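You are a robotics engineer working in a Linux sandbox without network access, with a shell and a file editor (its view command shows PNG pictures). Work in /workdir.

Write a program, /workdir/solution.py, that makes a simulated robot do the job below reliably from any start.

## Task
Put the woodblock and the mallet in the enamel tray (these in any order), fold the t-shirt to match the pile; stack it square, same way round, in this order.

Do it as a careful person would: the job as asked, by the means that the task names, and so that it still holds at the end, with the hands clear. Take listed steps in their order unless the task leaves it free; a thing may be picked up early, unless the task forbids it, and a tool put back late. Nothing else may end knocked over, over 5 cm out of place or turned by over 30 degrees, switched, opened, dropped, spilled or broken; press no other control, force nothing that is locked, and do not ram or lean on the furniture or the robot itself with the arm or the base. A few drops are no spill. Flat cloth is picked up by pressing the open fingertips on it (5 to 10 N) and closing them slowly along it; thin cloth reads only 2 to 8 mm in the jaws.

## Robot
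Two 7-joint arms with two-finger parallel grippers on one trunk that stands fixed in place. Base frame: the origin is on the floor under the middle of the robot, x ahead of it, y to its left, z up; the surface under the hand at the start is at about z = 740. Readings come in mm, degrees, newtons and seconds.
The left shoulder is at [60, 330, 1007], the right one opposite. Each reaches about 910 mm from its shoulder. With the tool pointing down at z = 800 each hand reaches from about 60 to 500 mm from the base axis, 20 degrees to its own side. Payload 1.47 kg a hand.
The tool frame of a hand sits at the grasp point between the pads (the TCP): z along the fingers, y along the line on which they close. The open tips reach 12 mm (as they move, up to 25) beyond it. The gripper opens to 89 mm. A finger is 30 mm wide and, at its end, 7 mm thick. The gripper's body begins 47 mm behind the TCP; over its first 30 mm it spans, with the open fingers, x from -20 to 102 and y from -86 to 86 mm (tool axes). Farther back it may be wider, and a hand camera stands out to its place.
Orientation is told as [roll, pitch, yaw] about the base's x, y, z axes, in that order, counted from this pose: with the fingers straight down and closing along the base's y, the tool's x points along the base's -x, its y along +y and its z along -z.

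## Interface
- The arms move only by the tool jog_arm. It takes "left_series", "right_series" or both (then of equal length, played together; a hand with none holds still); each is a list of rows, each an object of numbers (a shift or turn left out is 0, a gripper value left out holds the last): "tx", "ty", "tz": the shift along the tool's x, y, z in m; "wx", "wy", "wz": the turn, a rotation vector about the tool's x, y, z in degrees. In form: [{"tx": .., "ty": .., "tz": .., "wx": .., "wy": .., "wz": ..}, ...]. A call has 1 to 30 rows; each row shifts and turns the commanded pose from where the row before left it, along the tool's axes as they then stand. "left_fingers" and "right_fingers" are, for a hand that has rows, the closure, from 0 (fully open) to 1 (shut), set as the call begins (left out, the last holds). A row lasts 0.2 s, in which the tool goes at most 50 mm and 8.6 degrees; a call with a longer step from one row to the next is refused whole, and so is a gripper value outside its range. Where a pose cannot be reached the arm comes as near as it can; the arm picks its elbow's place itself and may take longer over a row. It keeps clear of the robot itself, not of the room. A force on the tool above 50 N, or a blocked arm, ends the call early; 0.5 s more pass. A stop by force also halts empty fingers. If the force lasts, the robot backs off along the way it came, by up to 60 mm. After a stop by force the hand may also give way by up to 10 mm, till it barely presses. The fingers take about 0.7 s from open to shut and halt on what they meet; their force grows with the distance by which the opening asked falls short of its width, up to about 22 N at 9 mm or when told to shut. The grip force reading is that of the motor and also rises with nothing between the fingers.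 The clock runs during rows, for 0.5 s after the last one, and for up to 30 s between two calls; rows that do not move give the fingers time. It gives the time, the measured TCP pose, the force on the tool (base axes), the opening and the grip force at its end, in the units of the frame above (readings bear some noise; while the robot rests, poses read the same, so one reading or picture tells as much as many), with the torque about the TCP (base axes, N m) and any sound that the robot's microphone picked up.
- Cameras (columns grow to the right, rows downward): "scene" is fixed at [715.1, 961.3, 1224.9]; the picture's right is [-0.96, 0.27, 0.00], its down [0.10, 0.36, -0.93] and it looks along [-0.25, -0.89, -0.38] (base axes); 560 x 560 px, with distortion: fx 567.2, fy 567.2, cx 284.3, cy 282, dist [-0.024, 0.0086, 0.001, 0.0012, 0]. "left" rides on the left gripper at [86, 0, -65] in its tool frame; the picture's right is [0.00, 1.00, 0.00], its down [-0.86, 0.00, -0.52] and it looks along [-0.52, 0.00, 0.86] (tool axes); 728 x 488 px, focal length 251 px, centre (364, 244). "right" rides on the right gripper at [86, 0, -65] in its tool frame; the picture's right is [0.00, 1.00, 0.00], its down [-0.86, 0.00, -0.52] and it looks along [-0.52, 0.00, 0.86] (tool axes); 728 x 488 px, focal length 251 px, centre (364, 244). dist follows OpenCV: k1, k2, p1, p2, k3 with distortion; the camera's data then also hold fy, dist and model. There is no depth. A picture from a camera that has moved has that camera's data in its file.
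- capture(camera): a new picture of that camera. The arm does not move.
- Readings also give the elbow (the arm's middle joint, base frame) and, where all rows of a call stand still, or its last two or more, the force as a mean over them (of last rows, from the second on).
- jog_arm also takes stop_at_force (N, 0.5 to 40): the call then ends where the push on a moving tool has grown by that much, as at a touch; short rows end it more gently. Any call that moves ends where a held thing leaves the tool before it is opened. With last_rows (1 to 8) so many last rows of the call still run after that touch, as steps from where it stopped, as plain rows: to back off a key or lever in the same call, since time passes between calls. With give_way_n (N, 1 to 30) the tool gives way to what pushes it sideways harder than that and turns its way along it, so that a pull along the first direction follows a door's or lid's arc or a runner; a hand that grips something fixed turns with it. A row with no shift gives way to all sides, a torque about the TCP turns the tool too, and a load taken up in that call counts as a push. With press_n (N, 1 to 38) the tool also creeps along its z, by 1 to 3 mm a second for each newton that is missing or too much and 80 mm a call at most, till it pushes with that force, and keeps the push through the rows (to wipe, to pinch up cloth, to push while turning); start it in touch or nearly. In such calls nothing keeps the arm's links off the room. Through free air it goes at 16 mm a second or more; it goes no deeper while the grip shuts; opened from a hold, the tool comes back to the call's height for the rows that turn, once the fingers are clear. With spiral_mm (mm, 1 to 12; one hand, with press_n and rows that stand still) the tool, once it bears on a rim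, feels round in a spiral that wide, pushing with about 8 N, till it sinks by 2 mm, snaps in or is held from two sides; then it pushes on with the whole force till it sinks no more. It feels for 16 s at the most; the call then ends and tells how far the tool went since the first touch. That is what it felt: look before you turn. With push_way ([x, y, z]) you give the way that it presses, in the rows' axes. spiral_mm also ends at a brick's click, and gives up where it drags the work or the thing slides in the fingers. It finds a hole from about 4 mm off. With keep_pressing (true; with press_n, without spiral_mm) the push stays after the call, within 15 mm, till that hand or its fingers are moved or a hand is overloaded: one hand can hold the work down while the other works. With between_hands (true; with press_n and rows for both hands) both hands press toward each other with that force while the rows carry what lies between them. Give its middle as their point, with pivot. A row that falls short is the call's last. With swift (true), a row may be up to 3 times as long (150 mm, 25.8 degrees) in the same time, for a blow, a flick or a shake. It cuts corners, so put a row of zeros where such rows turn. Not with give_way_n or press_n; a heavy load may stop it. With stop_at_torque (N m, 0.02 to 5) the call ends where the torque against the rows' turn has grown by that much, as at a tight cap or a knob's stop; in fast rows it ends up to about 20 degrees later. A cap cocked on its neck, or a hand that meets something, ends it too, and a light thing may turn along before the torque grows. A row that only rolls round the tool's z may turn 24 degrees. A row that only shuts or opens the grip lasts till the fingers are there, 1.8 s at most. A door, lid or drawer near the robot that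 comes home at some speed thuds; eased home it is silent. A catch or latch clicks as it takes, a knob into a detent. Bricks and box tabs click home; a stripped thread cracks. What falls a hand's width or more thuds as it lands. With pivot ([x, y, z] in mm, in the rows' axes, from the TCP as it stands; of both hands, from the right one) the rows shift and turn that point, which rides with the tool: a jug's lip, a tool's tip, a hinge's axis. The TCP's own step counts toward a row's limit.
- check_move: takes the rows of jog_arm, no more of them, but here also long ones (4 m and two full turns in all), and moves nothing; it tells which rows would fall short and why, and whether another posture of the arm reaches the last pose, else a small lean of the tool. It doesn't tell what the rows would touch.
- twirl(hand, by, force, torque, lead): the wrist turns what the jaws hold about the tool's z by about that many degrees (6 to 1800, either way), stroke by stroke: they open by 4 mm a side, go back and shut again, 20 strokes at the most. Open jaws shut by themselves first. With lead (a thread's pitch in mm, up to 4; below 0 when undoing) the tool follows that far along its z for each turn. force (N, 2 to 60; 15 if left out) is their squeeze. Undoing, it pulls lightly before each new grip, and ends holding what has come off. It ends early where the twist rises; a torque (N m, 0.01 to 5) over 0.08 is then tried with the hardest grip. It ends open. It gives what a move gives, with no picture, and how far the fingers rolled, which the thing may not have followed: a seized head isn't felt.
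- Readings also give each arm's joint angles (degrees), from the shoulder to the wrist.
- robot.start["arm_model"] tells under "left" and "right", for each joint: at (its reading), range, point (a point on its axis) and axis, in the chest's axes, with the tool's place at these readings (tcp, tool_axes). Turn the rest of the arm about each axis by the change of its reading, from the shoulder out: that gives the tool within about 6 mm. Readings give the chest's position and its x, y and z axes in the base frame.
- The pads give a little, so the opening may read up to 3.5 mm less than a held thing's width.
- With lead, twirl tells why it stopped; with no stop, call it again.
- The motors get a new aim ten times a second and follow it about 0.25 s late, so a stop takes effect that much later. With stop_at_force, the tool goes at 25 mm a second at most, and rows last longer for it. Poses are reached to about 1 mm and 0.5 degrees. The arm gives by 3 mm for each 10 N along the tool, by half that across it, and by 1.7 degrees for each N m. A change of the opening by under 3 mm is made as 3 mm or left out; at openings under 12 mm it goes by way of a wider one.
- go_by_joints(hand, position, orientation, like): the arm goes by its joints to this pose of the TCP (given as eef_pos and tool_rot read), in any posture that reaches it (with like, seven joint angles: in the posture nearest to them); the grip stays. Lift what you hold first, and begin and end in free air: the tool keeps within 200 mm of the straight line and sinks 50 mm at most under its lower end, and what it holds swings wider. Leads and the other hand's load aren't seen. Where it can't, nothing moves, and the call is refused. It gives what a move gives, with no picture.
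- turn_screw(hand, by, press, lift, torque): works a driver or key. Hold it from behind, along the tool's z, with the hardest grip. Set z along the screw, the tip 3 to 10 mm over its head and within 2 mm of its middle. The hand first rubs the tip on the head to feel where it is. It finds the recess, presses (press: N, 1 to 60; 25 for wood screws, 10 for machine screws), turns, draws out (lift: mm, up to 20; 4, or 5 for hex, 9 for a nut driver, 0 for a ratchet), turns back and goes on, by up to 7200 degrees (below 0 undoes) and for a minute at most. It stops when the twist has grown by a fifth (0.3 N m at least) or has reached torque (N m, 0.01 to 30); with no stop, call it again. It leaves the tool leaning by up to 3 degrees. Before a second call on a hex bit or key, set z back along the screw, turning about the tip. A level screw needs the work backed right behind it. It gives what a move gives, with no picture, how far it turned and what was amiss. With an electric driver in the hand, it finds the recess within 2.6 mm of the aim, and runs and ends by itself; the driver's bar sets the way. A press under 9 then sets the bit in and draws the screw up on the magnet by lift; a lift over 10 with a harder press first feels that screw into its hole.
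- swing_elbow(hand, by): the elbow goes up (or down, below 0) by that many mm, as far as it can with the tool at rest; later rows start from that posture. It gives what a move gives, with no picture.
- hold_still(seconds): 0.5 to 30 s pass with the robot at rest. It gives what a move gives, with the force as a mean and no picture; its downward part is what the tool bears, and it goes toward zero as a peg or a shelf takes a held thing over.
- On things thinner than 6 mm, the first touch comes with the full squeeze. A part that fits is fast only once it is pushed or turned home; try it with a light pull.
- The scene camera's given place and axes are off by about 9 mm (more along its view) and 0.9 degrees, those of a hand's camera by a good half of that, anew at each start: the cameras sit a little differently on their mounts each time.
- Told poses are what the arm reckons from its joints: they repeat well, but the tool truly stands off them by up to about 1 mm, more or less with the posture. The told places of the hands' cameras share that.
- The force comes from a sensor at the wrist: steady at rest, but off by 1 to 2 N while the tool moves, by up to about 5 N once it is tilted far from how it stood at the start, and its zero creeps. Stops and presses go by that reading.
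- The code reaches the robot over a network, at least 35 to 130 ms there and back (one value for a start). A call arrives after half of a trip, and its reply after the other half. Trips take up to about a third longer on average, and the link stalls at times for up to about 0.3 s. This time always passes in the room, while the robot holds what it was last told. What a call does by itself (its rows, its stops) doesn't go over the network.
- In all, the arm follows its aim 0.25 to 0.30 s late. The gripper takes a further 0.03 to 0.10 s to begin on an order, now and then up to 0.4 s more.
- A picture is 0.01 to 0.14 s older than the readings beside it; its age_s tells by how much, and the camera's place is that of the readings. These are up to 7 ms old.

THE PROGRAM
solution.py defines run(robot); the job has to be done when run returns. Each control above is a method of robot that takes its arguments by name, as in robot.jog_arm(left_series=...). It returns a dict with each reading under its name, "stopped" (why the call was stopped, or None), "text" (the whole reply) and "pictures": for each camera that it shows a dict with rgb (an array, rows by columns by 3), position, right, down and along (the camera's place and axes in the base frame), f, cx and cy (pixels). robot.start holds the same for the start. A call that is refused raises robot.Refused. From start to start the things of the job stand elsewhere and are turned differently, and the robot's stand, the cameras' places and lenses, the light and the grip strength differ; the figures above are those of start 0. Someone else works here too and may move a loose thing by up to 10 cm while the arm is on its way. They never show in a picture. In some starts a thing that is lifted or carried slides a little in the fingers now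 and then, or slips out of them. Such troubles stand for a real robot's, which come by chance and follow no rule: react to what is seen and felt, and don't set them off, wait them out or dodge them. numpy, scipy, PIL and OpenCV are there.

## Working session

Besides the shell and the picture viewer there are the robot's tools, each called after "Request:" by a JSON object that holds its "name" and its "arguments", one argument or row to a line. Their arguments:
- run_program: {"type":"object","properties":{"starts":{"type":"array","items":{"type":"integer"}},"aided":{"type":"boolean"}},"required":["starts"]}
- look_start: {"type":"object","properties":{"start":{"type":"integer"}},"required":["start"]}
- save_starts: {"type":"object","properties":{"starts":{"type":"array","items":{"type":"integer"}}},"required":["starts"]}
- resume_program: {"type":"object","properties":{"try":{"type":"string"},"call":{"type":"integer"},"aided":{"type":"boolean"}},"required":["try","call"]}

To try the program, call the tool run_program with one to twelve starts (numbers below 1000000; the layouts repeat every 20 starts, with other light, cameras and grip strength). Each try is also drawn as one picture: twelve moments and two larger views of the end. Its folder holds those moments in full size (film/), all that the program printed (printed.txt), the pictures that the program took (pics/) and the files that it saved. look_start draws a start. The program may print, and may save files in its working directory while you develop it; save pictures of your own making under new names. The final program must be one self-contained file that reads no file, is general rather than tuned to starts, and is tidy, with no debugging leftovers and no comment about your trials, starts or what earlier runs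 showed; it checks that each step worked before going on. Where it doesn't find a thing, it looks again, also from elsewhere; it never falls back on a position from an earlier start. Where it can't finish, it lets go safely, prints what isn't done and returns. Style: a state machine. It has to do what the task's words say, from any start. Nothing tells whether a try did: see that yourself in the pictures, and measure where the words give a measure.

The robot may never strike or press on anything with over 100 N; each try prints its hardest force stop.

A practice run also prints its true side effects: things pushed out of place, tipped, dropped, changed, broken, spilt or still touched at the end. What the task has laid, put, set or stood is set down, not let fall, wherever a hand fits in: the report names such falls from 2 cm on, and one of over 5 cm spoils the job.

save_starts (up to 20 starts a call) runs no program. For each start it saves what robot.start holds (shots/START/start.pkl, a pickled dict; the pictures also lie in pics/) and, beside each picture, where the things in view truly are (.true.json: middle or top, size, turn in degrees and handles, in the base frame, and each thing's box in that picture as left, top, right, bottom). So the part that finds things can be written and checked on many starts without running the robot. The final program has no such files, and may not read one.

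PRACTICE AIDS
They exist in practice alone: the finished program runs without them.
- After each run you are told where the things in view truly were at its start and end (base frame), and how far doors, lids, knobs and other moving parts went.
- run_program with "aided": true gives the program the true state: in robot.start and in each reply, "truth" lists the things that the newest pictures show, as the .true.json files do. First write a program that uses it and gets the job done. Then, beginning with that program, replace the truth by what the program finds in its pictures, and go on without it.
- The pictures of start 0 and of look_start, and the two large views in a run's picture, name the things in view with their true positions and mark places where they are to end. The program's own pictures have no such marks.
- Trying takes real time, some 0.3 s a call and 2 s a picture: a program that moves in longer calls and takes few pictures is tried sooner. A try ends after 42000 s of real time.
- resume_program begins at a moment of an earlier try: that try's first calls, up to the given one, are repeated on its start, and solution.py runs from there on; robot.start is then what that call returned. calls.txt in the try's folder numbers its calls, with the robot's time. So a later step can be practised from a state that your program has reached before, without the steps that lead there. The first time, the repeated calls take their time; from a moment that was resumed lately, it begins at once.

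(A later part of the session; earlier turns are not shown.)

View /workdir/pics/all_sc.png

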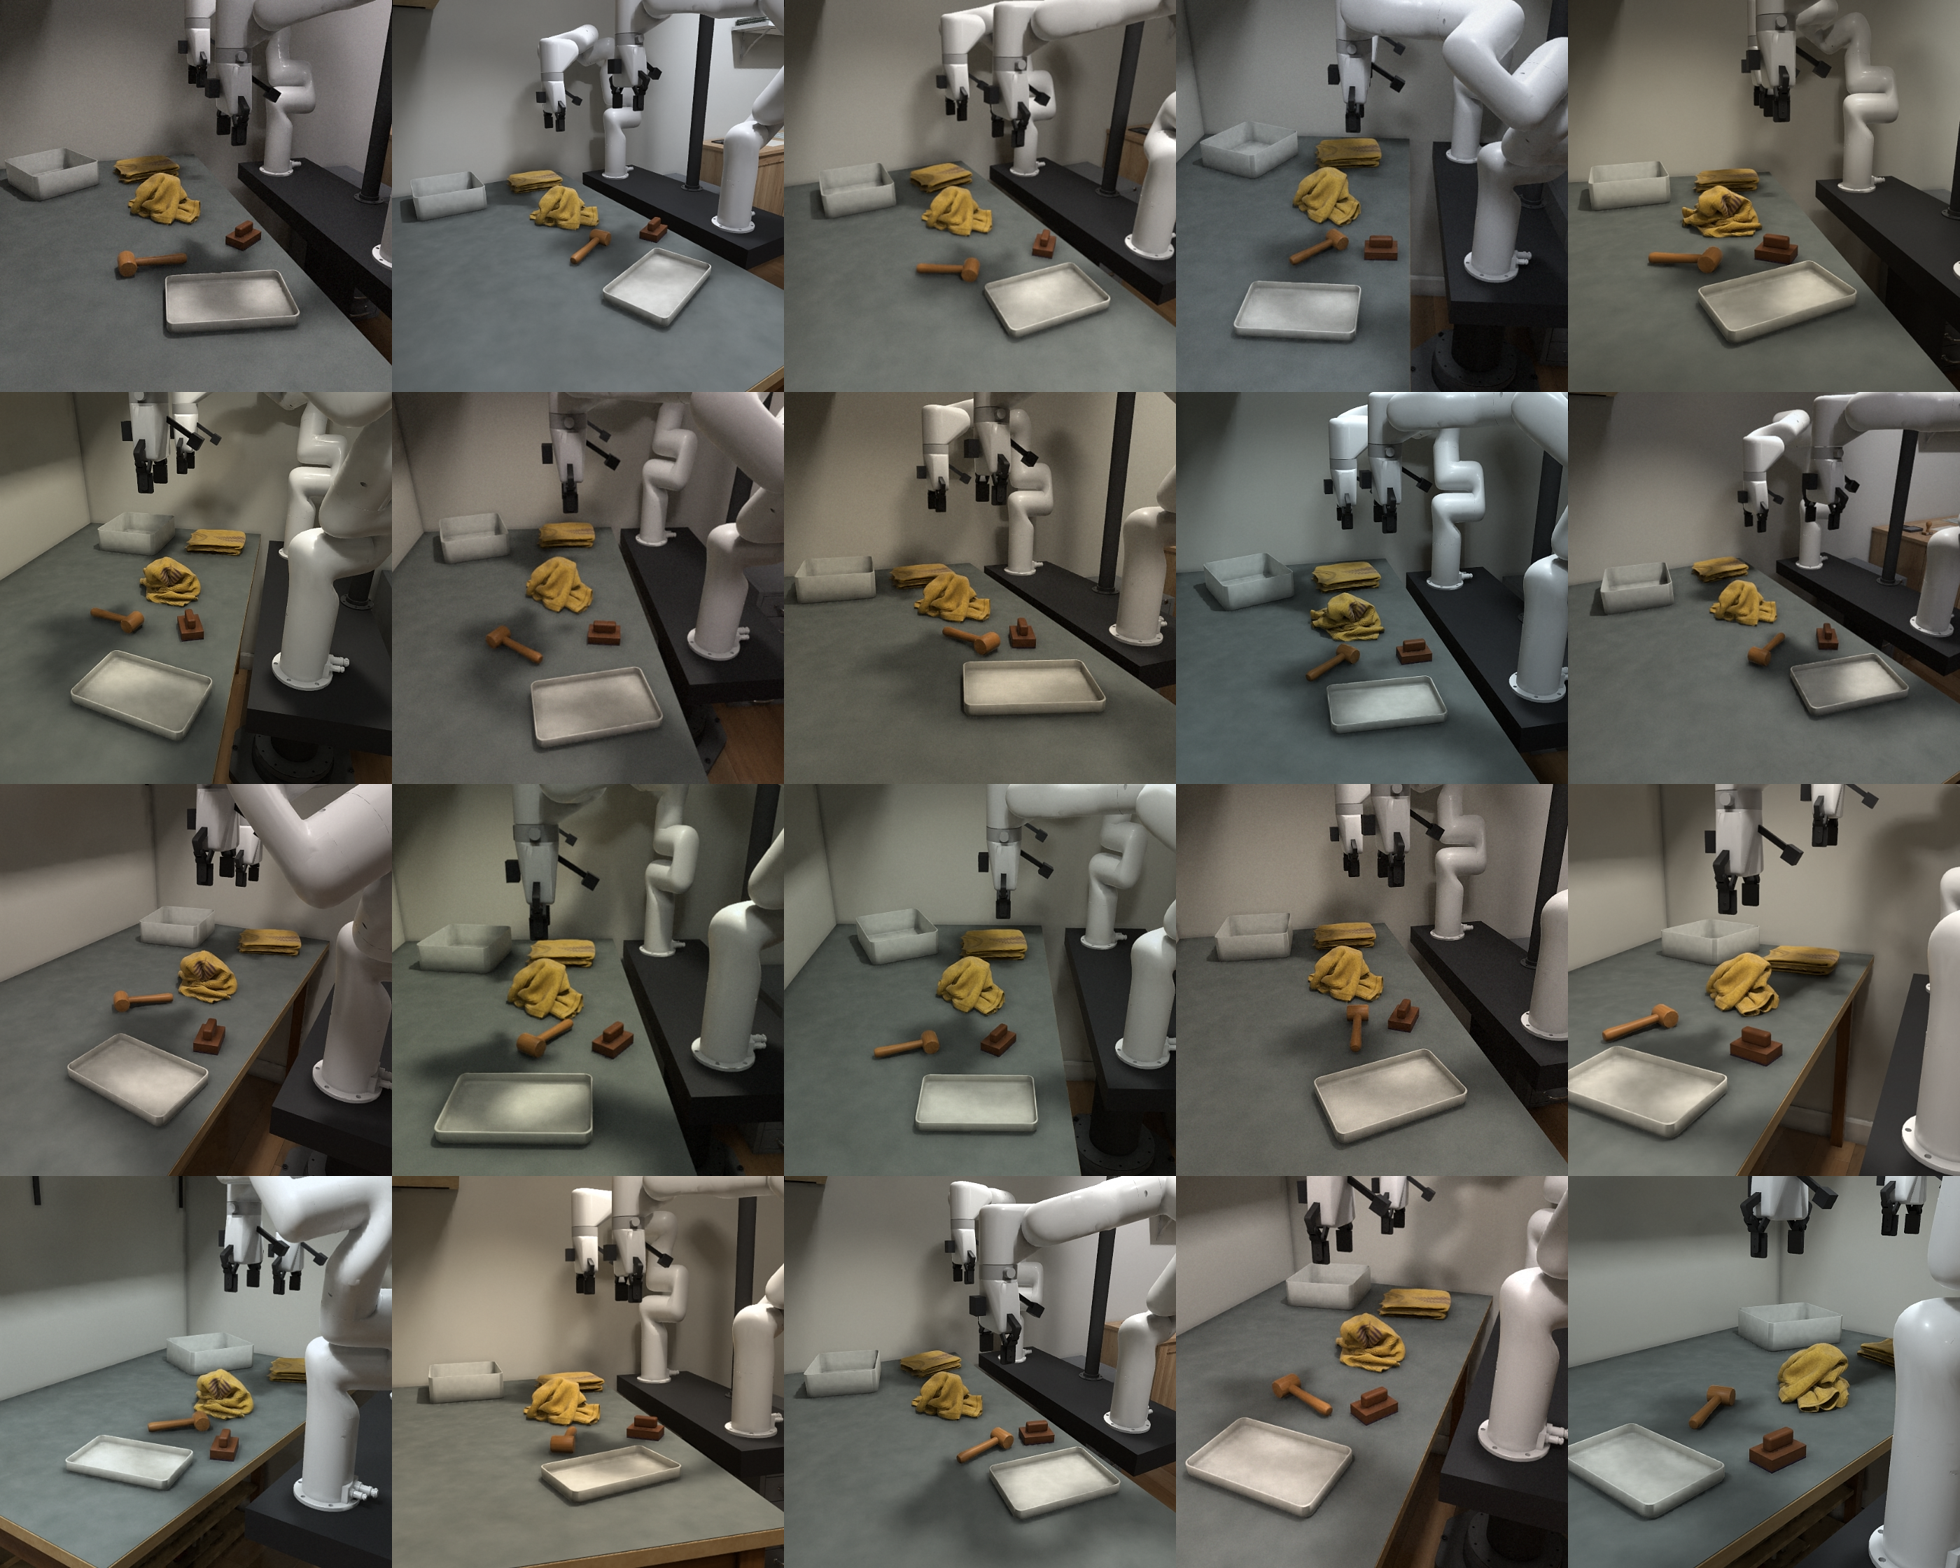

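View /workdir/pics/all_r.png

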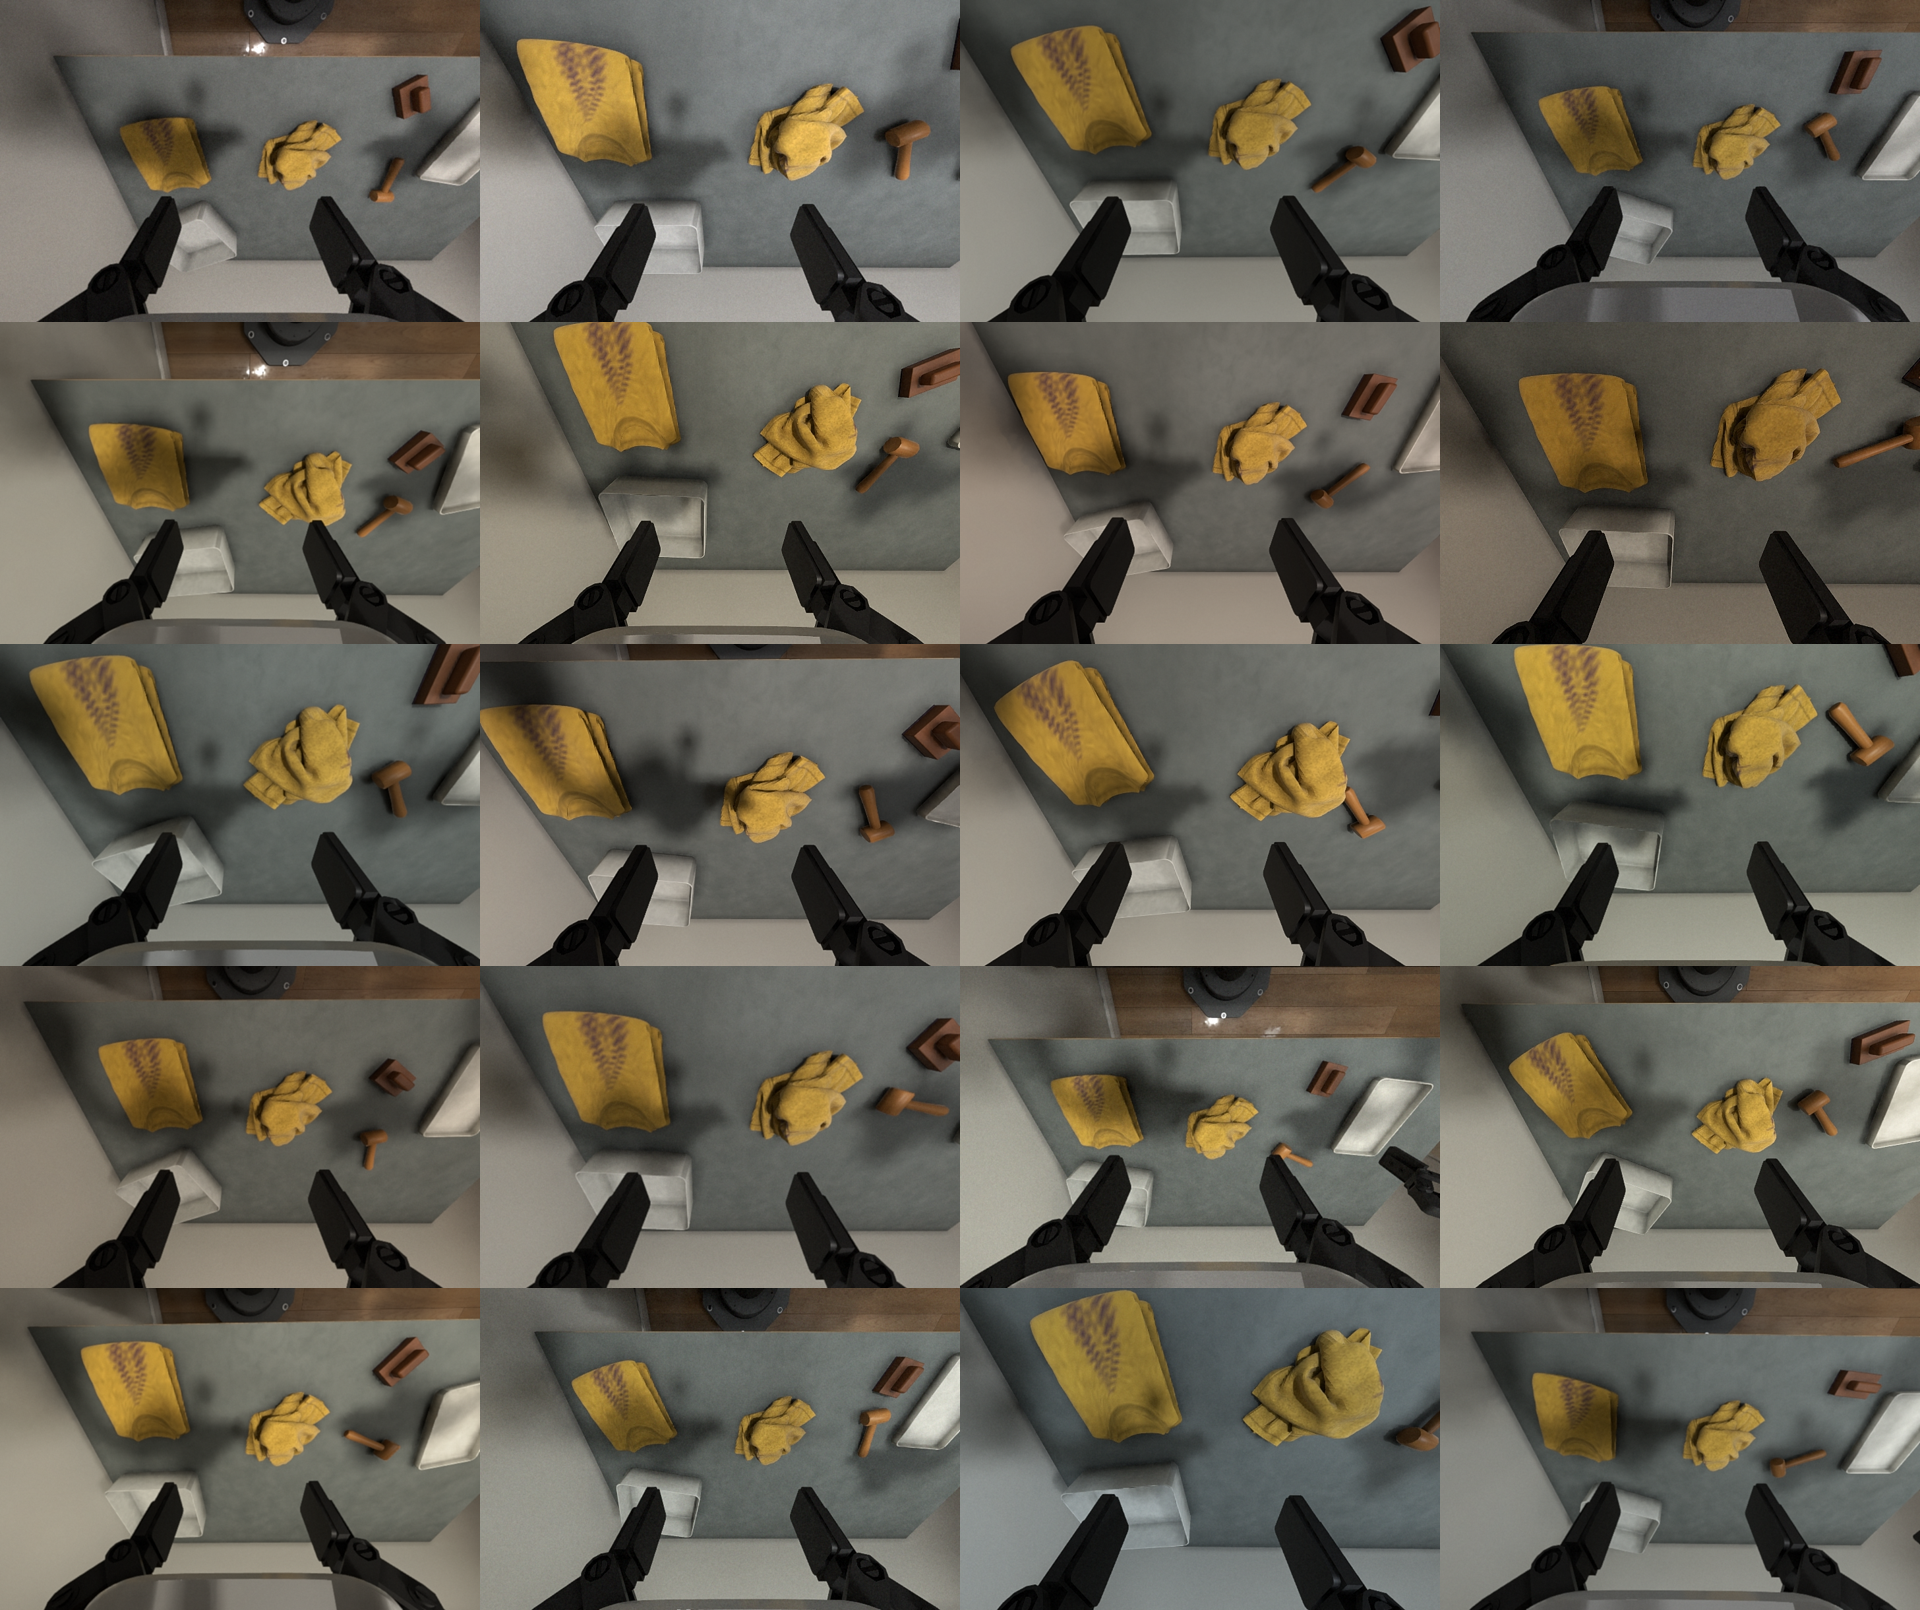

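View /workdir/pics/all_l.png

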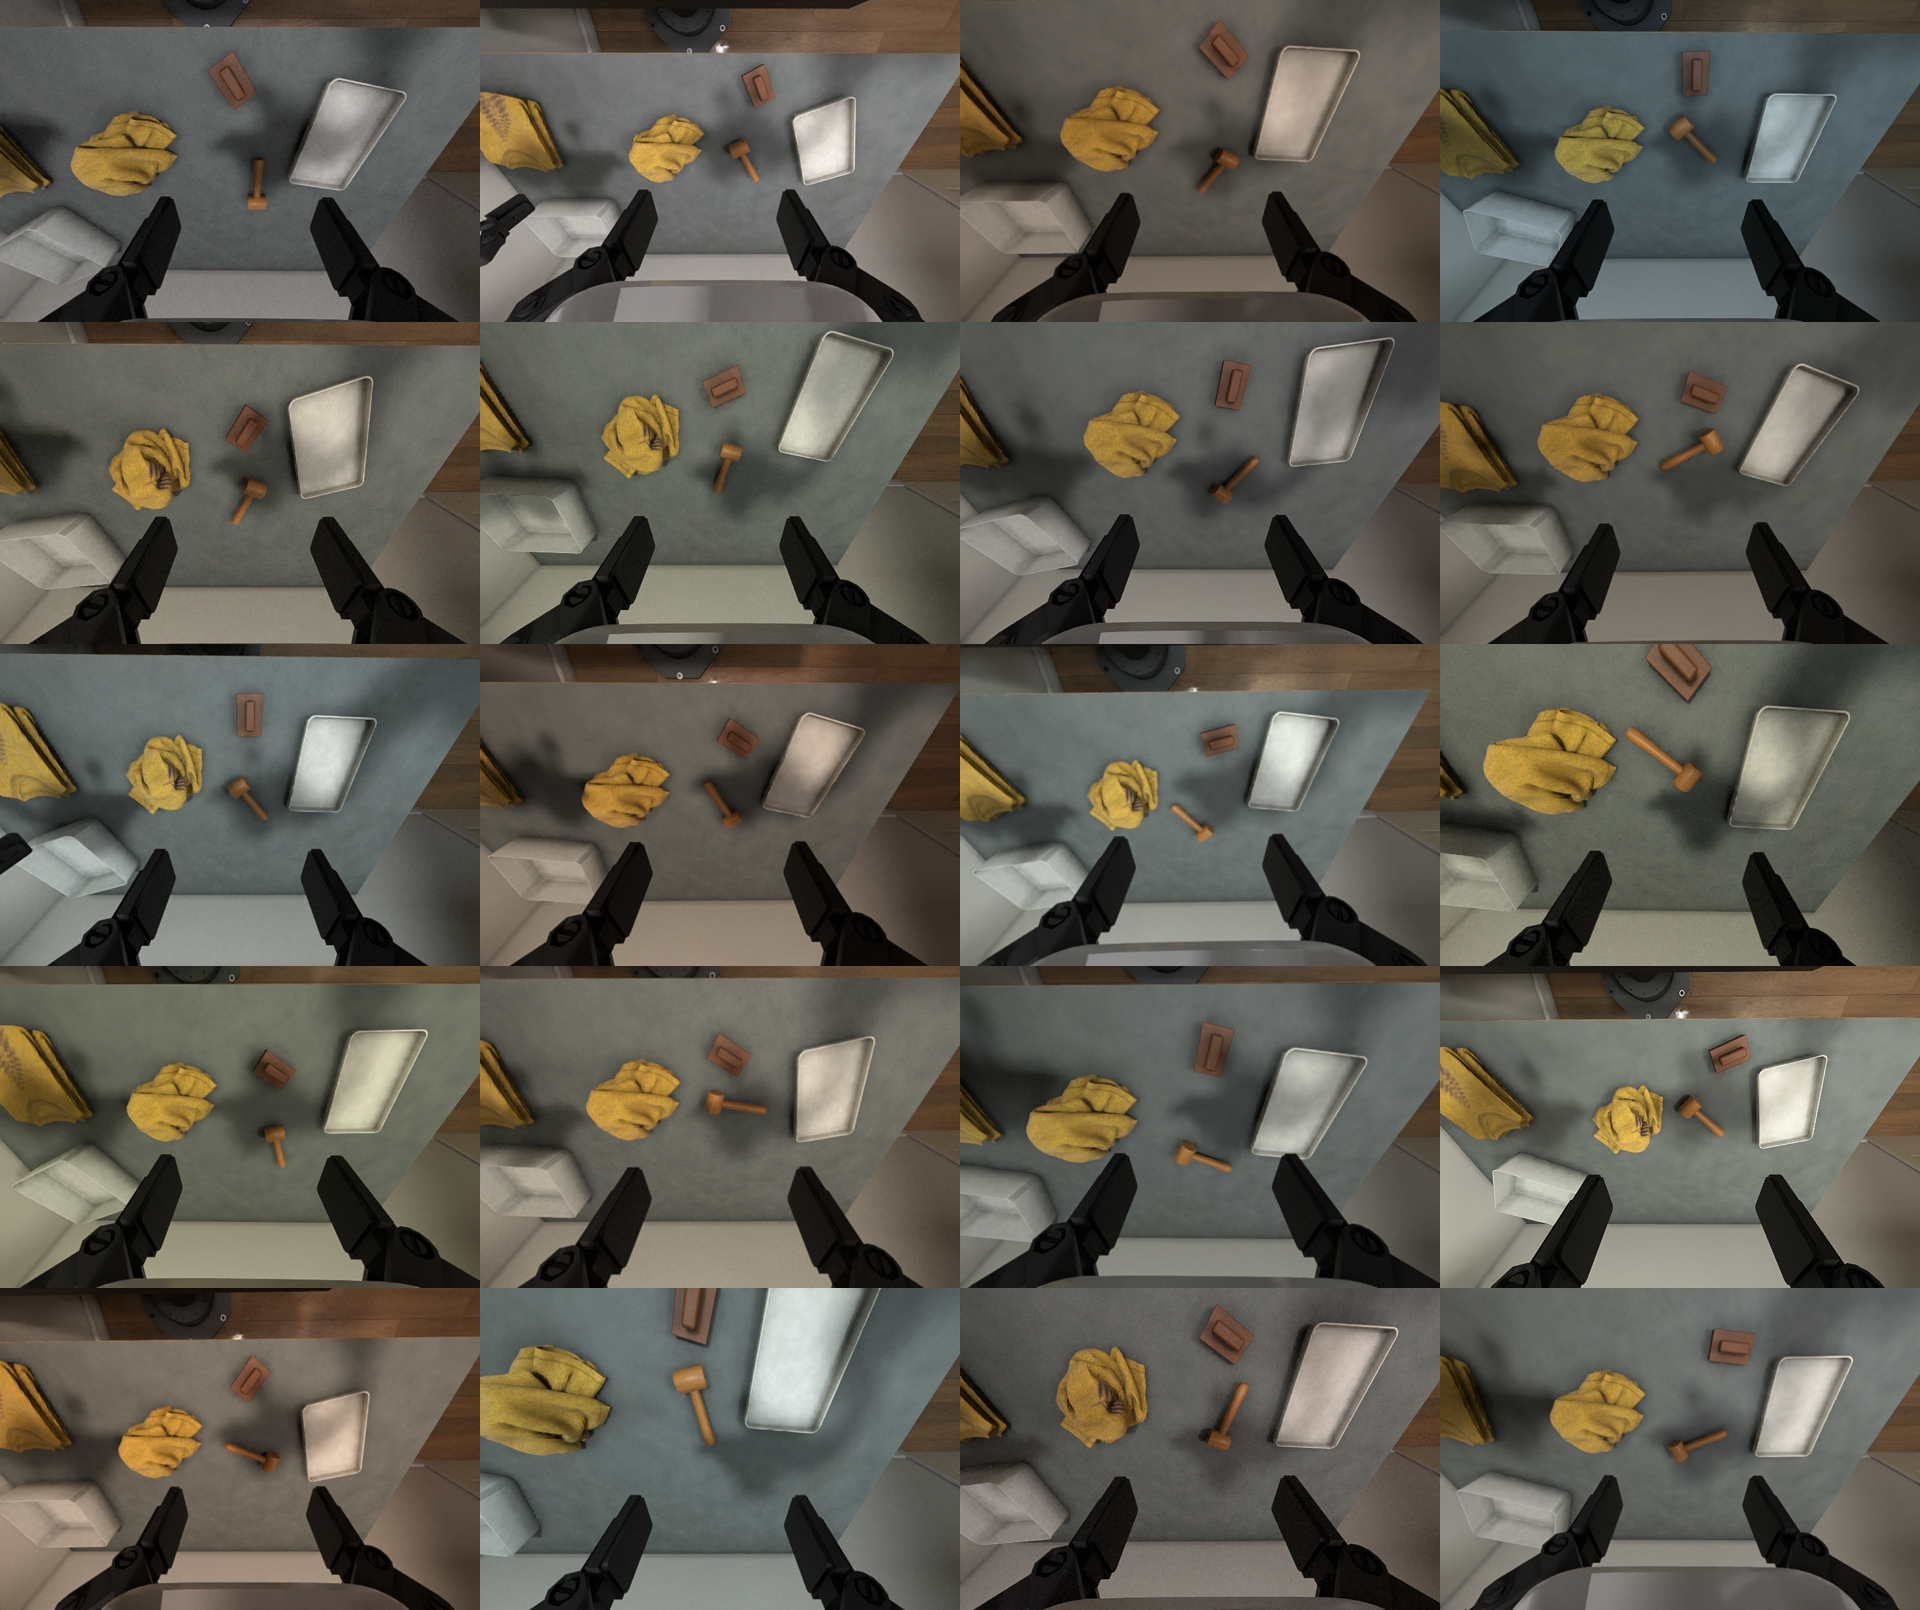

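```bash
cd /workdir; python3 - <<'E'
import json,pickle
for i in range(20):
    T={}
    for c in ('scene','right','left'):
        for t in json.load(open(f'shots/{i}/pics/000_{c}.true.json'))['things']:
            T[(t['name'],tuple(t.get('centre',t.get('top'))))]=t
    s=pickle.load(open(f'shots/{i}/start.pkl','rb'))
    print('---',i,s['left_eef_pos'],s['right_eef_pos'],s['scene']['position'] if 'scene' in s else s['pictures']['scene']['position'], s['chest position'])
    for k,t in sorted(T.items()):
        if t['name']=='tray': continue
        if 'lies_open' in t: print('  ',t['name'],t['centre'],t['top_z'],t['lies_open'])
        else: print('  ',t['name'],t['centre'],t['size'],t['yaw'],t['foot_top_z'])
E
```

```text
--- 0 [431.2, 169.0, 1023.4] [395.6, -240.0, 1090.4] [ 715.1  961.3 1224.9] [0.1, 0.2, 1007.1]
   enamel tray [502.0, 377.0, 752.0] [150.0, 240.0, 25.0] -100.0 [740.0, 765.0]
   folded yellow t-shirt [540.0, -437.0, 771.0] [189.0, 229.0, 21.0] -81.0 [761.0, 782.0]
   folded yellow t-shirt [552.0, -426.0, 750.0] [189.0, 229.0, 21.0] -83.0 [738.0, 762.0]
   mallet [620.0, 209.0, 760.0] [50.0, 154.0, 40.0] -90.0 [740.0, 780.0]
   woodblock [381.0, 151.0, 765.0] [54.0, 80.0, 50.0] -57.0 [740.0, 790.0]
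   yellow t-shirt [538.0, -93.0, 771.0] 849.0 0.21
--- 1 [353.9, 165.7, 1107.3] [437.1, -152.8, 1021.9] [ 912.2  948.2 1175.9] [0.0, -0.0, 1007.0]
   folded yellow t-shirt [439.0, -394.0, 771.0] [189.0, 229.0, 21.0] -97.0 [761.0, 782.0]
   folded yellow t-shirt [449.0, -398.0, 750.0] [189.0, 229.0, 21.0] -99.0 [738.0, 762.0]
   mallet [529.0, 252.0, 760.0] [50.0, 154.0, 40.0] 118.0 [740.0, 780.0]
   woodblock [318.0, 261.0, 765.0] [54.0, 80.0, 50.0] -63.0 [740.0, 790.0]
   yellow t-shirt [488.0, 7.0, 771.0] 849.0 0.21
--- 2 [431.4, 167.7, 1057.5] [434.5, -160.4, 1052.4] [ 835.6  865.  1282.9] [-0.2, -0.2, 1007.0]
   enamel tray [445.0, 386.0, 752.0] [150.0, 240.0, 25.0] -93.0 [740.0, 765.0]
   folded yellow t-shirt [428.0, -379.0, 771.0] [189.0, 229.0, 21.0] -79.0 [761.0, 782.0]
   folded yellow t-shirt [438.0, -367.0, 750.0] [189.0, 229.0, 21.0] -82.0 [738.0, 762.0]
   mallet [609.0, 206.0, 760.0] [50.0, 154.0, 40.0] 58.0 [740.0, 780.0]
   woodblock [330.0, 213.0, 765.0] [54.0, 80.0, 50.0] 137.0 [740.0, 790.0]
   yellow t-shirt [488.0, -43.0, 771.0] 849.0 0.21
--- 3 [384.0, 258.1, 1072.5] [385.0, -72.7, 1078.9] [ 282.6 1345.6 1451.2] [0.0, 0.0, 1007.1]
   enamel tray [477.0, 525.0, 752.0] [150.0, 240.0, 25.0] -90.0 [740.0, 765.0]
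   folded yellow t-shirt [463.0, -288.0, 771.0] [189.0, 229.0, 21.0] -80.0 [761.0, 782.0]
   folded yellow t-shirt [474.0, -276.0, 750.0] [189.0, 229.0, 21.0] -83.0 [738.0, 762.0]
   mallet [475.0, 303.0, 760.0] [50.0, 154.0, 40.0] 133.0 [740.0, 780.0]
   woodblock [322.0, 293.0, 765.0] [54.0, 80.0, 50.0] 92.0 [740.0, 790.0]
   yellow t-shirt [488.0, 57.0, 771.0] 849.0 0.21
--- 4 [438.6, 146.4, 1045.6] [399.0, -232.8, 1038.9] [ 610.2  975.4 1124.9] [0.1, -0.2, 1006.9]
   enamel tray [479.0, 340.0, 752.0] [150.0, 240.0, 25.0] -73.0 [740.0, 765.0]
   folded yellow t-shirt [489.0, -463.0, 771.0] [189.0, 229.0, 21.0] -94.0 [761.0, 782.0]
   folded yellow t-shirt [499.0, -463.0, 750.0] [189.0, 229.0, 21.0] -96.0 [738.0, 762.0]
   mallet [636.0, 159.0, 760.0] [50.0, 154.0, 40.0] 67.0 [740.0, 780.0]
   woodblock [441.0, 156.0, 765.0] [54.0, 80.0, 50.0] -122.0 [740.0, 790.0]
   yellow t-shirt [542.0, -67.0, 771.0] 849.0 0.2
--- 5 [404.9, 224.1, 1099.9] [433.2, -165.8, 1068.5] [ 139.6  977.8 1267.2] [0.0, -0.0, 1007.0]
   enamel tray [365.0, 470.0, 752.0] [150.0, 240.0, 25.0] -101.0 [740.0, 765.0]
   folded yellow t-shirt [364.0, -358.0, 771.0] [189.0, 229.0, 21.0] -87.0 [761.0, 782.0]
   folded yellow t-shirt [375.0, -352.0, 750.0] [189.0, 229.0, 21.0] -90.0 [738.0, 762.0]
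   mallet [525.0, 239.0, 760.0] [50.0, 154.0, 40.0] 74.0 [740.0, 780.0]
   washing tub [674.0, -334.0, 782.0] [250.0, 230.0, 85.0] -93.0 [740.0, 825.0]
   woodblock [327.0, 236.0, 765.0] [54.0, 80.0, 50.0] -157.0 [740.0, 790.0]
   yellow t-shirt [442.0, 33.0, 771.0] 849.0 0.2
--- 6 [406.1, 221.5, 1078.7] [385.3, -74.0, 1088.3] [ 426.8 1013.8 1314.5] [0.1, 0.1, 1006.9]
   enamel tray [376.0, 508.0, 752.0] [150.0, 240.0, 25.0] -83.0 [740.0, 765.0]
   folded yellow t-shirt [400.0, -361.0, 771.0] [189.0, 229.0, 21.0] -91.0 [761.0, 782.0]
   folded yellow t-shirt [410.0, -359.0, 750.0] [189.0, 229.0, 21.0] -93.0 [738.0, 762.0]
   mallet [545.0, 320.0, 760.0] [50.0, 154.0, 40.0] -128.0 [740.0, 780.0]
   woodblock [327.0, 285.0, 765.0] [54.0, 80.0, 50.0] -99.0 [740.0, 790.0]
   yellow t-shirt [438.0, 57.0, 771.0] 849.0 0.21
--- 7 [407.9, 217.8, 1071.0] [438.6, -148.9, 1021.4] [ 720.4 1000.  1128.3] [0.0, 0.2, 1007.1]
   enamel tray [425.0, 469.0, 752.0] [150.0, 240.0, 25.0] -107.0 [740.0, 765.0]
   folded yellow t-shirt [456.0, -321.0, 771.0] [189.0, 229.0, 21.0] -89.0 [761.0, 782.0]
   folded yellow t-shirt [466.0, -318.0, 750.0] [189.0, 229.0, 21.0] -92.0 [738.0, 762.0]
   mallet [466.0, 239.0, 760.0] [50.0, 154.0, 40.0] 30.0 [740.0, 780.0]
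   washing tub [741.0, -299.0, 782.0] [250.0, 230.0, 85.0] -94.0 [740.0, 825.0]
   woodblock [339.0, 265.0, 765.0] [54.0, 80.0, 50.0] -19.0 [740.0, 790.0]
   yellow t-shirt [438.0, 7.0, 771.0] 849.0 0.21
--- 8 [372.6, 118.6, 1093.6] [422.9, -188.1, 1021.2] [ 619.7 1234.7 1386.8] [0.1, -0.2, 1007.0]
   enamel tray [420.0, 337.0, 752.0] [150.0, 240.0, 25.0] -92.0 [740.0, 765.0]
   folded yellow t-shirt [393.0, -419.0, 771.0] [189.0, 229.0, 21.0] -84.0 [761.0, 782.0]
   folded yellow t-shirt [405.0, -411.0, 750.0] [189.0, 229.0, 21.0] -87.0 [738.0, 762.0]
   mallet [512.0, 154.0, 760.0] [50.0, 154.0, 40.0] 127.0 [740.0, 780.0]
   washing tub [722.0, -396.0, 782.0] [250.0, 230.0, 85.0] -70.0 [740.0, 825.0]
   woodblock [301.0, 141.0, 765.0] [54.0, 80.0, 50.0] 91.0 [740.0, 790.0]
   yellow t-shirt [442.0, -67.0, 771.0] 849.0 0.2
--- 9 [418.4, 198.3, 1085.6] [442.8, -133.8, 1009.1] [ 950.7  880.6 1265.3] [-0.0, -0.1, 1007.0]
   enamel tray [482.0, 417.0, 752.0] [150.0, 240.0, 25.0] -104.0 [740.0, 765.0]
   folded yellow t-shirt [469.0, -435.0, 771.0] [189.0, 229.0, 21.0] -89.0 [761.0, 782.0]
   folded yellow t-shirt [479.0, -431.0, 750.0] [189.0, 229.0, 21.0] -92.0 [738.0, 762.0]
   mallet [573.0, 206.0, 760.0] [50.0, 154.0, 40.0] -58.0 [740.0, 780.0]
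   woodblock [404.0, 242.0, 765.0] [54.0, 80.0, 50.0] -31.0 [740.0, 790.0]
   yellow t-shirt [538.0, -43.0, 771.0] 849.0 0.21
--- 10 [362.6, 288.5, 1095.6] [450.8, -105.1, 1016.3] [  37.8  967.8 1220.5] [0.0, -0.0, 1006.9]
   enamel tray [415.0, 513.0, 752.0] [150.0, 240.0, 25.0] -96.0 [740.0, 765.0]
   folded yellow t-shirt [438.0, -318.0, 771.0] [189.0, 229.0, 21.0] -69.0 [761.0, 782.0]
   folded yellow t-shirt [447.0, -310.0, 750.0] [189.0, 229.0, 21.0] -72.0 [738.0, 762.0]
   mallet [578.0, 264.0, 760.0] [50.0, 154.0, 40.0] -46.0 [740.0, 780.0]
   woodblock [347.0, 340.0, 765.0] [54.0, 80.0, 50.0] 14.0 [740.0, 790.0]
   yellow t-shirt [492.0, 83.0, 771.0] 849.0 0.2
--- 11 [425.1, 293.2, 1006.9] [454.3, -88.5, 1050.7] [ 378.8 1036.8 1205.3] [0.1, -0.1, 1007.0]
   enamel tray [458.0, 485.0, 752.0] [150.0, 240.0, 25.0] -93.0 [740.0, 765.0]
   folded yellow t-shirt [397.0, -268.0, 771.0] [189.0, 229.0, 21.0] -92.0 [761.0, 782.0]
   folded yellow t-shirt [407.0, -267.0, 750.0] [189.0, 229.0, 21.0] -95.0 [738.0, 762.0]
   mallet [419.0, 262.0, 760.0] [50.0, 154.0, 40.0] -37.0 [740.0, 780.0]
   washing tub [706.0, -275.0, 782.0] [250.0, 230.0, 85.0] -100.0 [740.0, 825.0]
   woodblock [283.0, 291.0, 765.0] [54.0, 80.0, 50.0] 140.0 [740.0, 790.0]
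   yellow t-shirt [438.0, 57.0, 771.0] 849.0 0.21
--- 12 [395.3, 240.1, 1076.8] [388.3, -51.7, 1089.3] [ 399.6 1336.1 1458.7] [-0.1, 0.0, 1007.1]
   enamel tray [443.0, 528.0, 752.0] [150.0, 240.0, 25.0] -89.0 [740.0, 765.0]
   folded yellow t-shirt [430.0, -260.0, 771.0] [189.0, 229.0, 21.0] -85.0 [761.0, 782.0]
   folded yellow t-shirt [442.0, -252.0, 750.0] [189.0, 229.0, 21.0] -87.0 [738.0, 762.0]
   mallet [623.0, 343.0, 760.0] [50.0, 154.0, 40.0] 107.0 [740.0, 780.0]
   woodblock [403.0, 308.0, 765.0] [54.0, 80.0, 50.0] -31.0 [740.0, 790.0]
   yellow t-shirt [488.0, 57.0, 771.0] 849.0 0.21
--- 13 [408.1, 218.0, 1078.9] [434.2, -161.8, 1028.4] [ 601.6 1026.  1244.4] [-0.0, -0.1, 1007.0]
   enamel tray [473.0, 481.0, 752.0] [150.0, 240.0, 25.0] -78.0 [740.0, 765.0]
   folded yellow t-shirt [441.0, -363.0, 771.0] [189.0, 229.0, 21.0] -94.0 [761.0, 782.0]
   folded yellow t-shirt [451.0, -364.0, 750.0] [189.0, 229.0, 21.0] -97.0 [738.0, 762.0]
   mallet [495.0, 261.0, 760.0] [50.0, 154.0, 40.0] 168.0 [740.0, 780.0]
   woodblock [380.0, 238.0, 765.0] [54.0, 80.0, 50.0] -31.0 [740.0, 790.0]
   yellow t-shirt [488.0, 7.0, 771.0] 849.0 0.21
--- 14 [432.5, 164.0, 1013.6] [363.7, -146.3, 1112.0] [  97.8  919.9 1139.9] [0.1, -0.1, 1006.9]
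   enamel tray [515.0, 370.0, 752.0] [150.0, 240.0, 25.0] -96.0 [740.0, 765.0]
   mallet [651.0, 172.0, 760.0] [50.0, 154.0, 40.0] 153.0 [740.0, 780.0]
   woodblock [395.0, 182.0, 765.0] [54.0, 80.0, 50.0] 77.0 [740.0, 790.0]
   yellow t-shirt [538.0, -93.0, 771.0] 849.0 0.21
--- 15 [348.4, 179.0, 1109.2] [375.6, -110.2, 1067.0] [-266.5 1197.6 1262.9] [0.0, 0.1, 1007.0]
   folded yellow t-shirt [426.0, -361.0, 771.0] [189.0, 229.0, 21.0] -67.0 [761.0, 782.0]
   folded yellow t-shirt [433.0, -354.0, 750.0] [189.0, 229.0, 21.0] -70.0 [738.0, 762.0]
   mallet [486.0, 243.0, 760.0] [50.0, 154.0, 40.0] 136.0 [740.0, 780.0]
   woodblock [320.0, 288.0, 765.0] [54.0, 80.0, 50.0] 24.0 [740.0, 790.0]
   yellow t-shirt [492.0, 33.0, 771.0] 849.0 0.2
--- 16 [368.1, 281.1, 1078.4] [388.2, -51.3, 1086.3] [ 760.1 1423.  1128.6] [-0.2, 0.1, 1007.0]
   enamel tray [483.0, 523.0, 752.0] [150.0, 240.0, 25.0] -75.0 [740.0, 765.0]
   folded yellow t-shirt [393.0, -286.0, 771.0] [189.0, 229.0, 21.0] -87.0 [761.0, 782.0]
   folded yellow t-shirt [404.0, -281.0, 750.0] [189.0, 229.0, 21.0] -90.0 [738.0, 762.0]
   mallet [524.0, 305.0, 760.0] [50.0, 154.0, 40.0] -22.0 [740.0, 780.0]
   woodblock [327.0, 297.0, 765.0] [54.0, 80.0, 50.0] 53.0 [740.0, 790.0]
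   yellow t-shirt [488.0, 57.0, 771.0] 849.0 0.21
--- 17 [482.5, 327.4, 1006.5] [369.6, -129.0, 1115.6] [ 806.2  949.2 1204.3] [0.1, 0.1, 1007.1]
   enamel tray [414.0, 461.0, 752.0] [150.0, 240.0, 25.0] -95.0 [740.0, 765.0]
   folded yellow t-shirt [426.0, -373.0, 771.0] [189.0, 229.0, 21.0] -74.0 [761.0, 782.0]
   folded yellow t-shirt [436.0, -361.0, 750.0] [189.0, 229.0, 21.0] -76.0 [738.0, 762.0]
   mallet [494.0, 291.0, 760.0] [50.0, 154.0, 40.0] 103.0 [740.0, 780.0]
   woodblock [343.0, 291.0, 765.0] [54.0, 80.0, 50.0] -105.0 [740.0, 790.0]
   yellow t-shirt [488.0, 7.0, 771.0] 849.0 0.21
--- 18 [423.4, 290.0, 1045.1] [446.9, -119.8, 1021.0] [  72.7 1005.  1215.5] [0.1, 0.1, 1007.1]
   enamel tray [432.0, 548.0, 752.0] [150.0, 240.0, 25.0] -93.0 [740.0, 765.0]
   folded yellow t-shirt [421.0, -270.0, 771.0] [189.0, 229.0, 21.0] -79.0 [761.0, 782.0]
   folded yellow t-shirt [431.0, -257.0, 750.0] [189.0, 229.0, 21.0] -81.0 [738.0, 762.0]
   mallet [478.0, 352.0, 760.0] [50.0, 154.0, 40.0] -111.0 [740.0, 780.0]
   washing tub [730.0, -289.0, 782.0] [250.0, 230.0, 85.0] -82.0 [740.0, 825.0]
   woodblock [328.0, 335.0, 765.0] [54.0, 80.0, 50.0] 148.0 [740.0, 790.0]
   yellow t-shirt [442.0, 83.0, 771.0] 849.0 0.2
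--- 19 [435.0, 158.3, 1068.9] [364.2, -145.5, 1095.3] [-130.9  846.  1142.1] [-0.2, 0.1, 1007.0]
   enamel tray [480.0, 433.0, 752.0] [150.0, 240.0, 25.0] -89.0 [740.0, 765.0]
   folded yellow t-shirt [447.0, -411.0, 771.0] [189.0, 229.0, 21.0] -103.0 [761.0, 782.0]
   folded yellow t-shirt [457.0, -412.0, 750.0] [189.0, 229.0, 21.0] -106.0 [738.0, 762.0]
   mallet [563.0, 204.0, 760.0] [50.0, 154.0, 40.0] -157.0 [740.0, 780.0]
   woodblock [346.0, 256.0, 765.0] [54.0, 80.0, 50.0] 174.0 [740.0, 790.0]
   yellow t-shirt [488.0, -43.0, 771.0] 849.0 0.21
```

```bash
mkdir -p /workdir/dev && cd /workdir/dev && cat > lib0.py <<'E'
import time
import numpy as np
import cv2
from scipy.spatial.transform import Rotation as Rot

R0 = np.diag([-1.0, 1.0, -1.0])
HANDS = ("left", "right")


def tool(yaw=0.0, pitch=0.0, roll=0.0):
    return Rot.from_euler("xyz", [roll, pitch, yaw], degrees=True).as_matrix() @ R0


class Bot:
    def __init__(self, robot):
        self.robot = robot
        self.last = robot.start
        self.t0 = time.time()

    def pos(self, h):
        return np.array(self.last[h + "_eef_pos"], float)

    def rot(self, h):
        return Rot.from_euler("xyz", self.last[h + "_tool_rot"], degrees=True).as_matrix() @ R0

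    def say(self, tag=""):
        r = self.last
        print(f"[{time.time()-self.t0:6.1f}|{r['time']:6.1f}] {tag}", *[f"{h[0]}: {r[h+'_eef_pos']} {r[h+'_tool_rot']} F{r[h+'_wrist_force']} w{r[h+'_grip_width']} g{r[h+'_grip_force']}" for h in HANDS], r["stopped"] or "", flush=True)

    def rows(self, h, poses):
        p, R = self.pos(h), self.rot(h)
        out = []
        for q, S in poses:
            t = R.T @ (np.asarray(q, float) - p) / 1000
            w = Rot.from_matrix(R.T @ S).as_rotvec(degrees=True)
            out.append(dict(zip(("tx", "ty", "tz", "wx", "wy", "wz"), map(float, (*t, *w)))))
            p, R = np.asarray(q, float), S
        return out

    def play(self, paths, fingers=None, **kw):
        rows = {h: self.rows(h, P) for h, P in paths.items()}
        n = len(next(iter(rows.values())))
        for a in range(0, n, 30):
            args = {h + "_series": r[a:a + 30] for h, r in rows.items()}
            for h, f in (fingers or {}).items():
                args[h + "_fingers"] = float(f)
            self.last = self.robot.jog_arm(**args, **kw)
            if self.last["stopped"]:
                break
        return self.last

    def path(self, ways, step=45.0, turn=8.0):
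        cur = {h: (self.pos(h), self.rot(h)) for h in ways}
        out = {h: [] for h in ways}
        for k in range(len(next(iter(ways.values())))):
            n = 1
            seg = {}
            for h in ways:
                q, S = ways[h][k]
                p, R = cur[h]
                q = p if q is None else np.asarray(q, float)
                S = R if S is None else S
                w = Rot.from_matrix(R.T @ S).as_rotvec()
                seg[h] = (p, q, R, w)
                cur[h] = (q, S)
                n = max(n, int(np.ceil(np.linalg.norm(q - p) / step)), int(np.ceil(np.degrees(np.linalg.norm(w)) / turn)))
            for h, (p, q, R, w) in seg.items():
                for i in range(1, n + 1):
                    out[h].append((p + (q - p) * i / n, R @ Rot.from_rotvec(w * i / n).as_matrix()))
        return out

    def go(self, ways, step=45.0, turn=8.0, fingers=None, **kw):
        return self.play(self.path(ways, step, turn), fingers, **kw)

    def move(self, h, p=None, R=None, step=45.0, f=None, **kw):
        return self.go({h: [(p, R)]}, step, fingers=None if f is None else {h: f}, **kw)

    def grip(self, fingers, n=1, **kw):
        args = {}
        for h, f in fingers.items():
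            args[h + "_series"] = [{} for _ in range(n)]
            args[h + "_fingers"] = float(f)
        self.last = self.robot.jog_arm(**args, **kw)
        return self.last

    def pic(self, cam):
        r = self.robot.capture(camera=cam)
        self.cap = r
        return r["pictures"][cam]


def shirt_truth(r):
    for t in r.get("truth", []):
        if t["name"] == "yellow t-shirt":
            return t
E
cat > e1.py <<'E'

def wrap(a, m=180):
    return (a + m / 2) % m - m / 2

def run(robot):
    b = Bot(robot)
    T = {t["name"]: t for t in robot.start["truth"]}
    print(T.keys())
    tray = T["enamel tray"]
    ta = wrap(tray["yaw"] + 90)
    u = np.array([np.cos(np.radians(ta)), np.sin(np.radians(ta))]); v = np.array([-u[1], u[0]])
    c = np.array(tray["centre"][:2])
    for name, zg, off in (("woodblock", 778, -45 * u + 33 * v), ("mallet", 760, -32 * v)):
        t = T[name]
        a = wrap(t["yaw"] + 90)
        p = np.array(t["centre"][:2], float)
        if name == "mallet":
            d = np.array([np.cos(np.radians(t["yaw"] + 90)), np.sin(np.radians(t["yaw"] + 90))])
            p += 15 * d
            off = off + 15 * np.sign(d @ np.array([np.cos(np.radians(a)), np.sin(np.radians(a))])) * u
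        b.move("left", [*p, 880], tool(a), f=0.35); b.say("above")
        print(b.last.keys(), list(b.last["pictures"].keys())); print(b.last["text"])
        b.pic("left"); b.say("pic"); print(b.cap.keys())
        b.move("left", [*p, zg], tool(a)); b.say("down")
        b.grip({"left": 1}); b.say("grip")
        b.go({"left": [([*p, 860], tool(a)), ([*(c + off), 860], tool(ta)), ([*(c + off), zg + 15], tool(ta))]}); b.say("over")
        b.move("left", [*(c + off), zg - 3], tool(ta), step=4, stop_at_force=4); b.say("set")
        b.grip({"left": 0.5}); b.say("open")
        b.move("left", [*(c + off), 880], tool(ta)); b.say("up")
    b.pic("left")
    pile = T["folded yellow t-shirt"]["centre"]
    b.move("right", [pile[0] + 0, pile[1], 900], tool(0, 20), f=0); b.say("pile")
    b.pic("right")
    s = T["yellow t-shirt"]["centre"]
    b.move("right", [s[0], s[1], 930], tool(0)); b.say("shirt")
    b.pic("right")
    b.move("right", [s[0], s[1], 800], tool(0), stop_at_force=8); b.say("shirt down")
    b.grip({"right": 1}); b.say("grip")
    b.move("right", [s[0], s[1], 1300], tool(0)); b.say("lift")
    b.pic("scene"); print(shirt_truth(b.cap))
    b.move("left", [s[0], s[1] + 380, 1000], tool(0, 0, -50), f=0); b.say("look")
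    b.pic("left"); print(shirt_truth(b.cap))
E
cat lib0.py e1.py > ../solution.py
```

```text
(no output)
```

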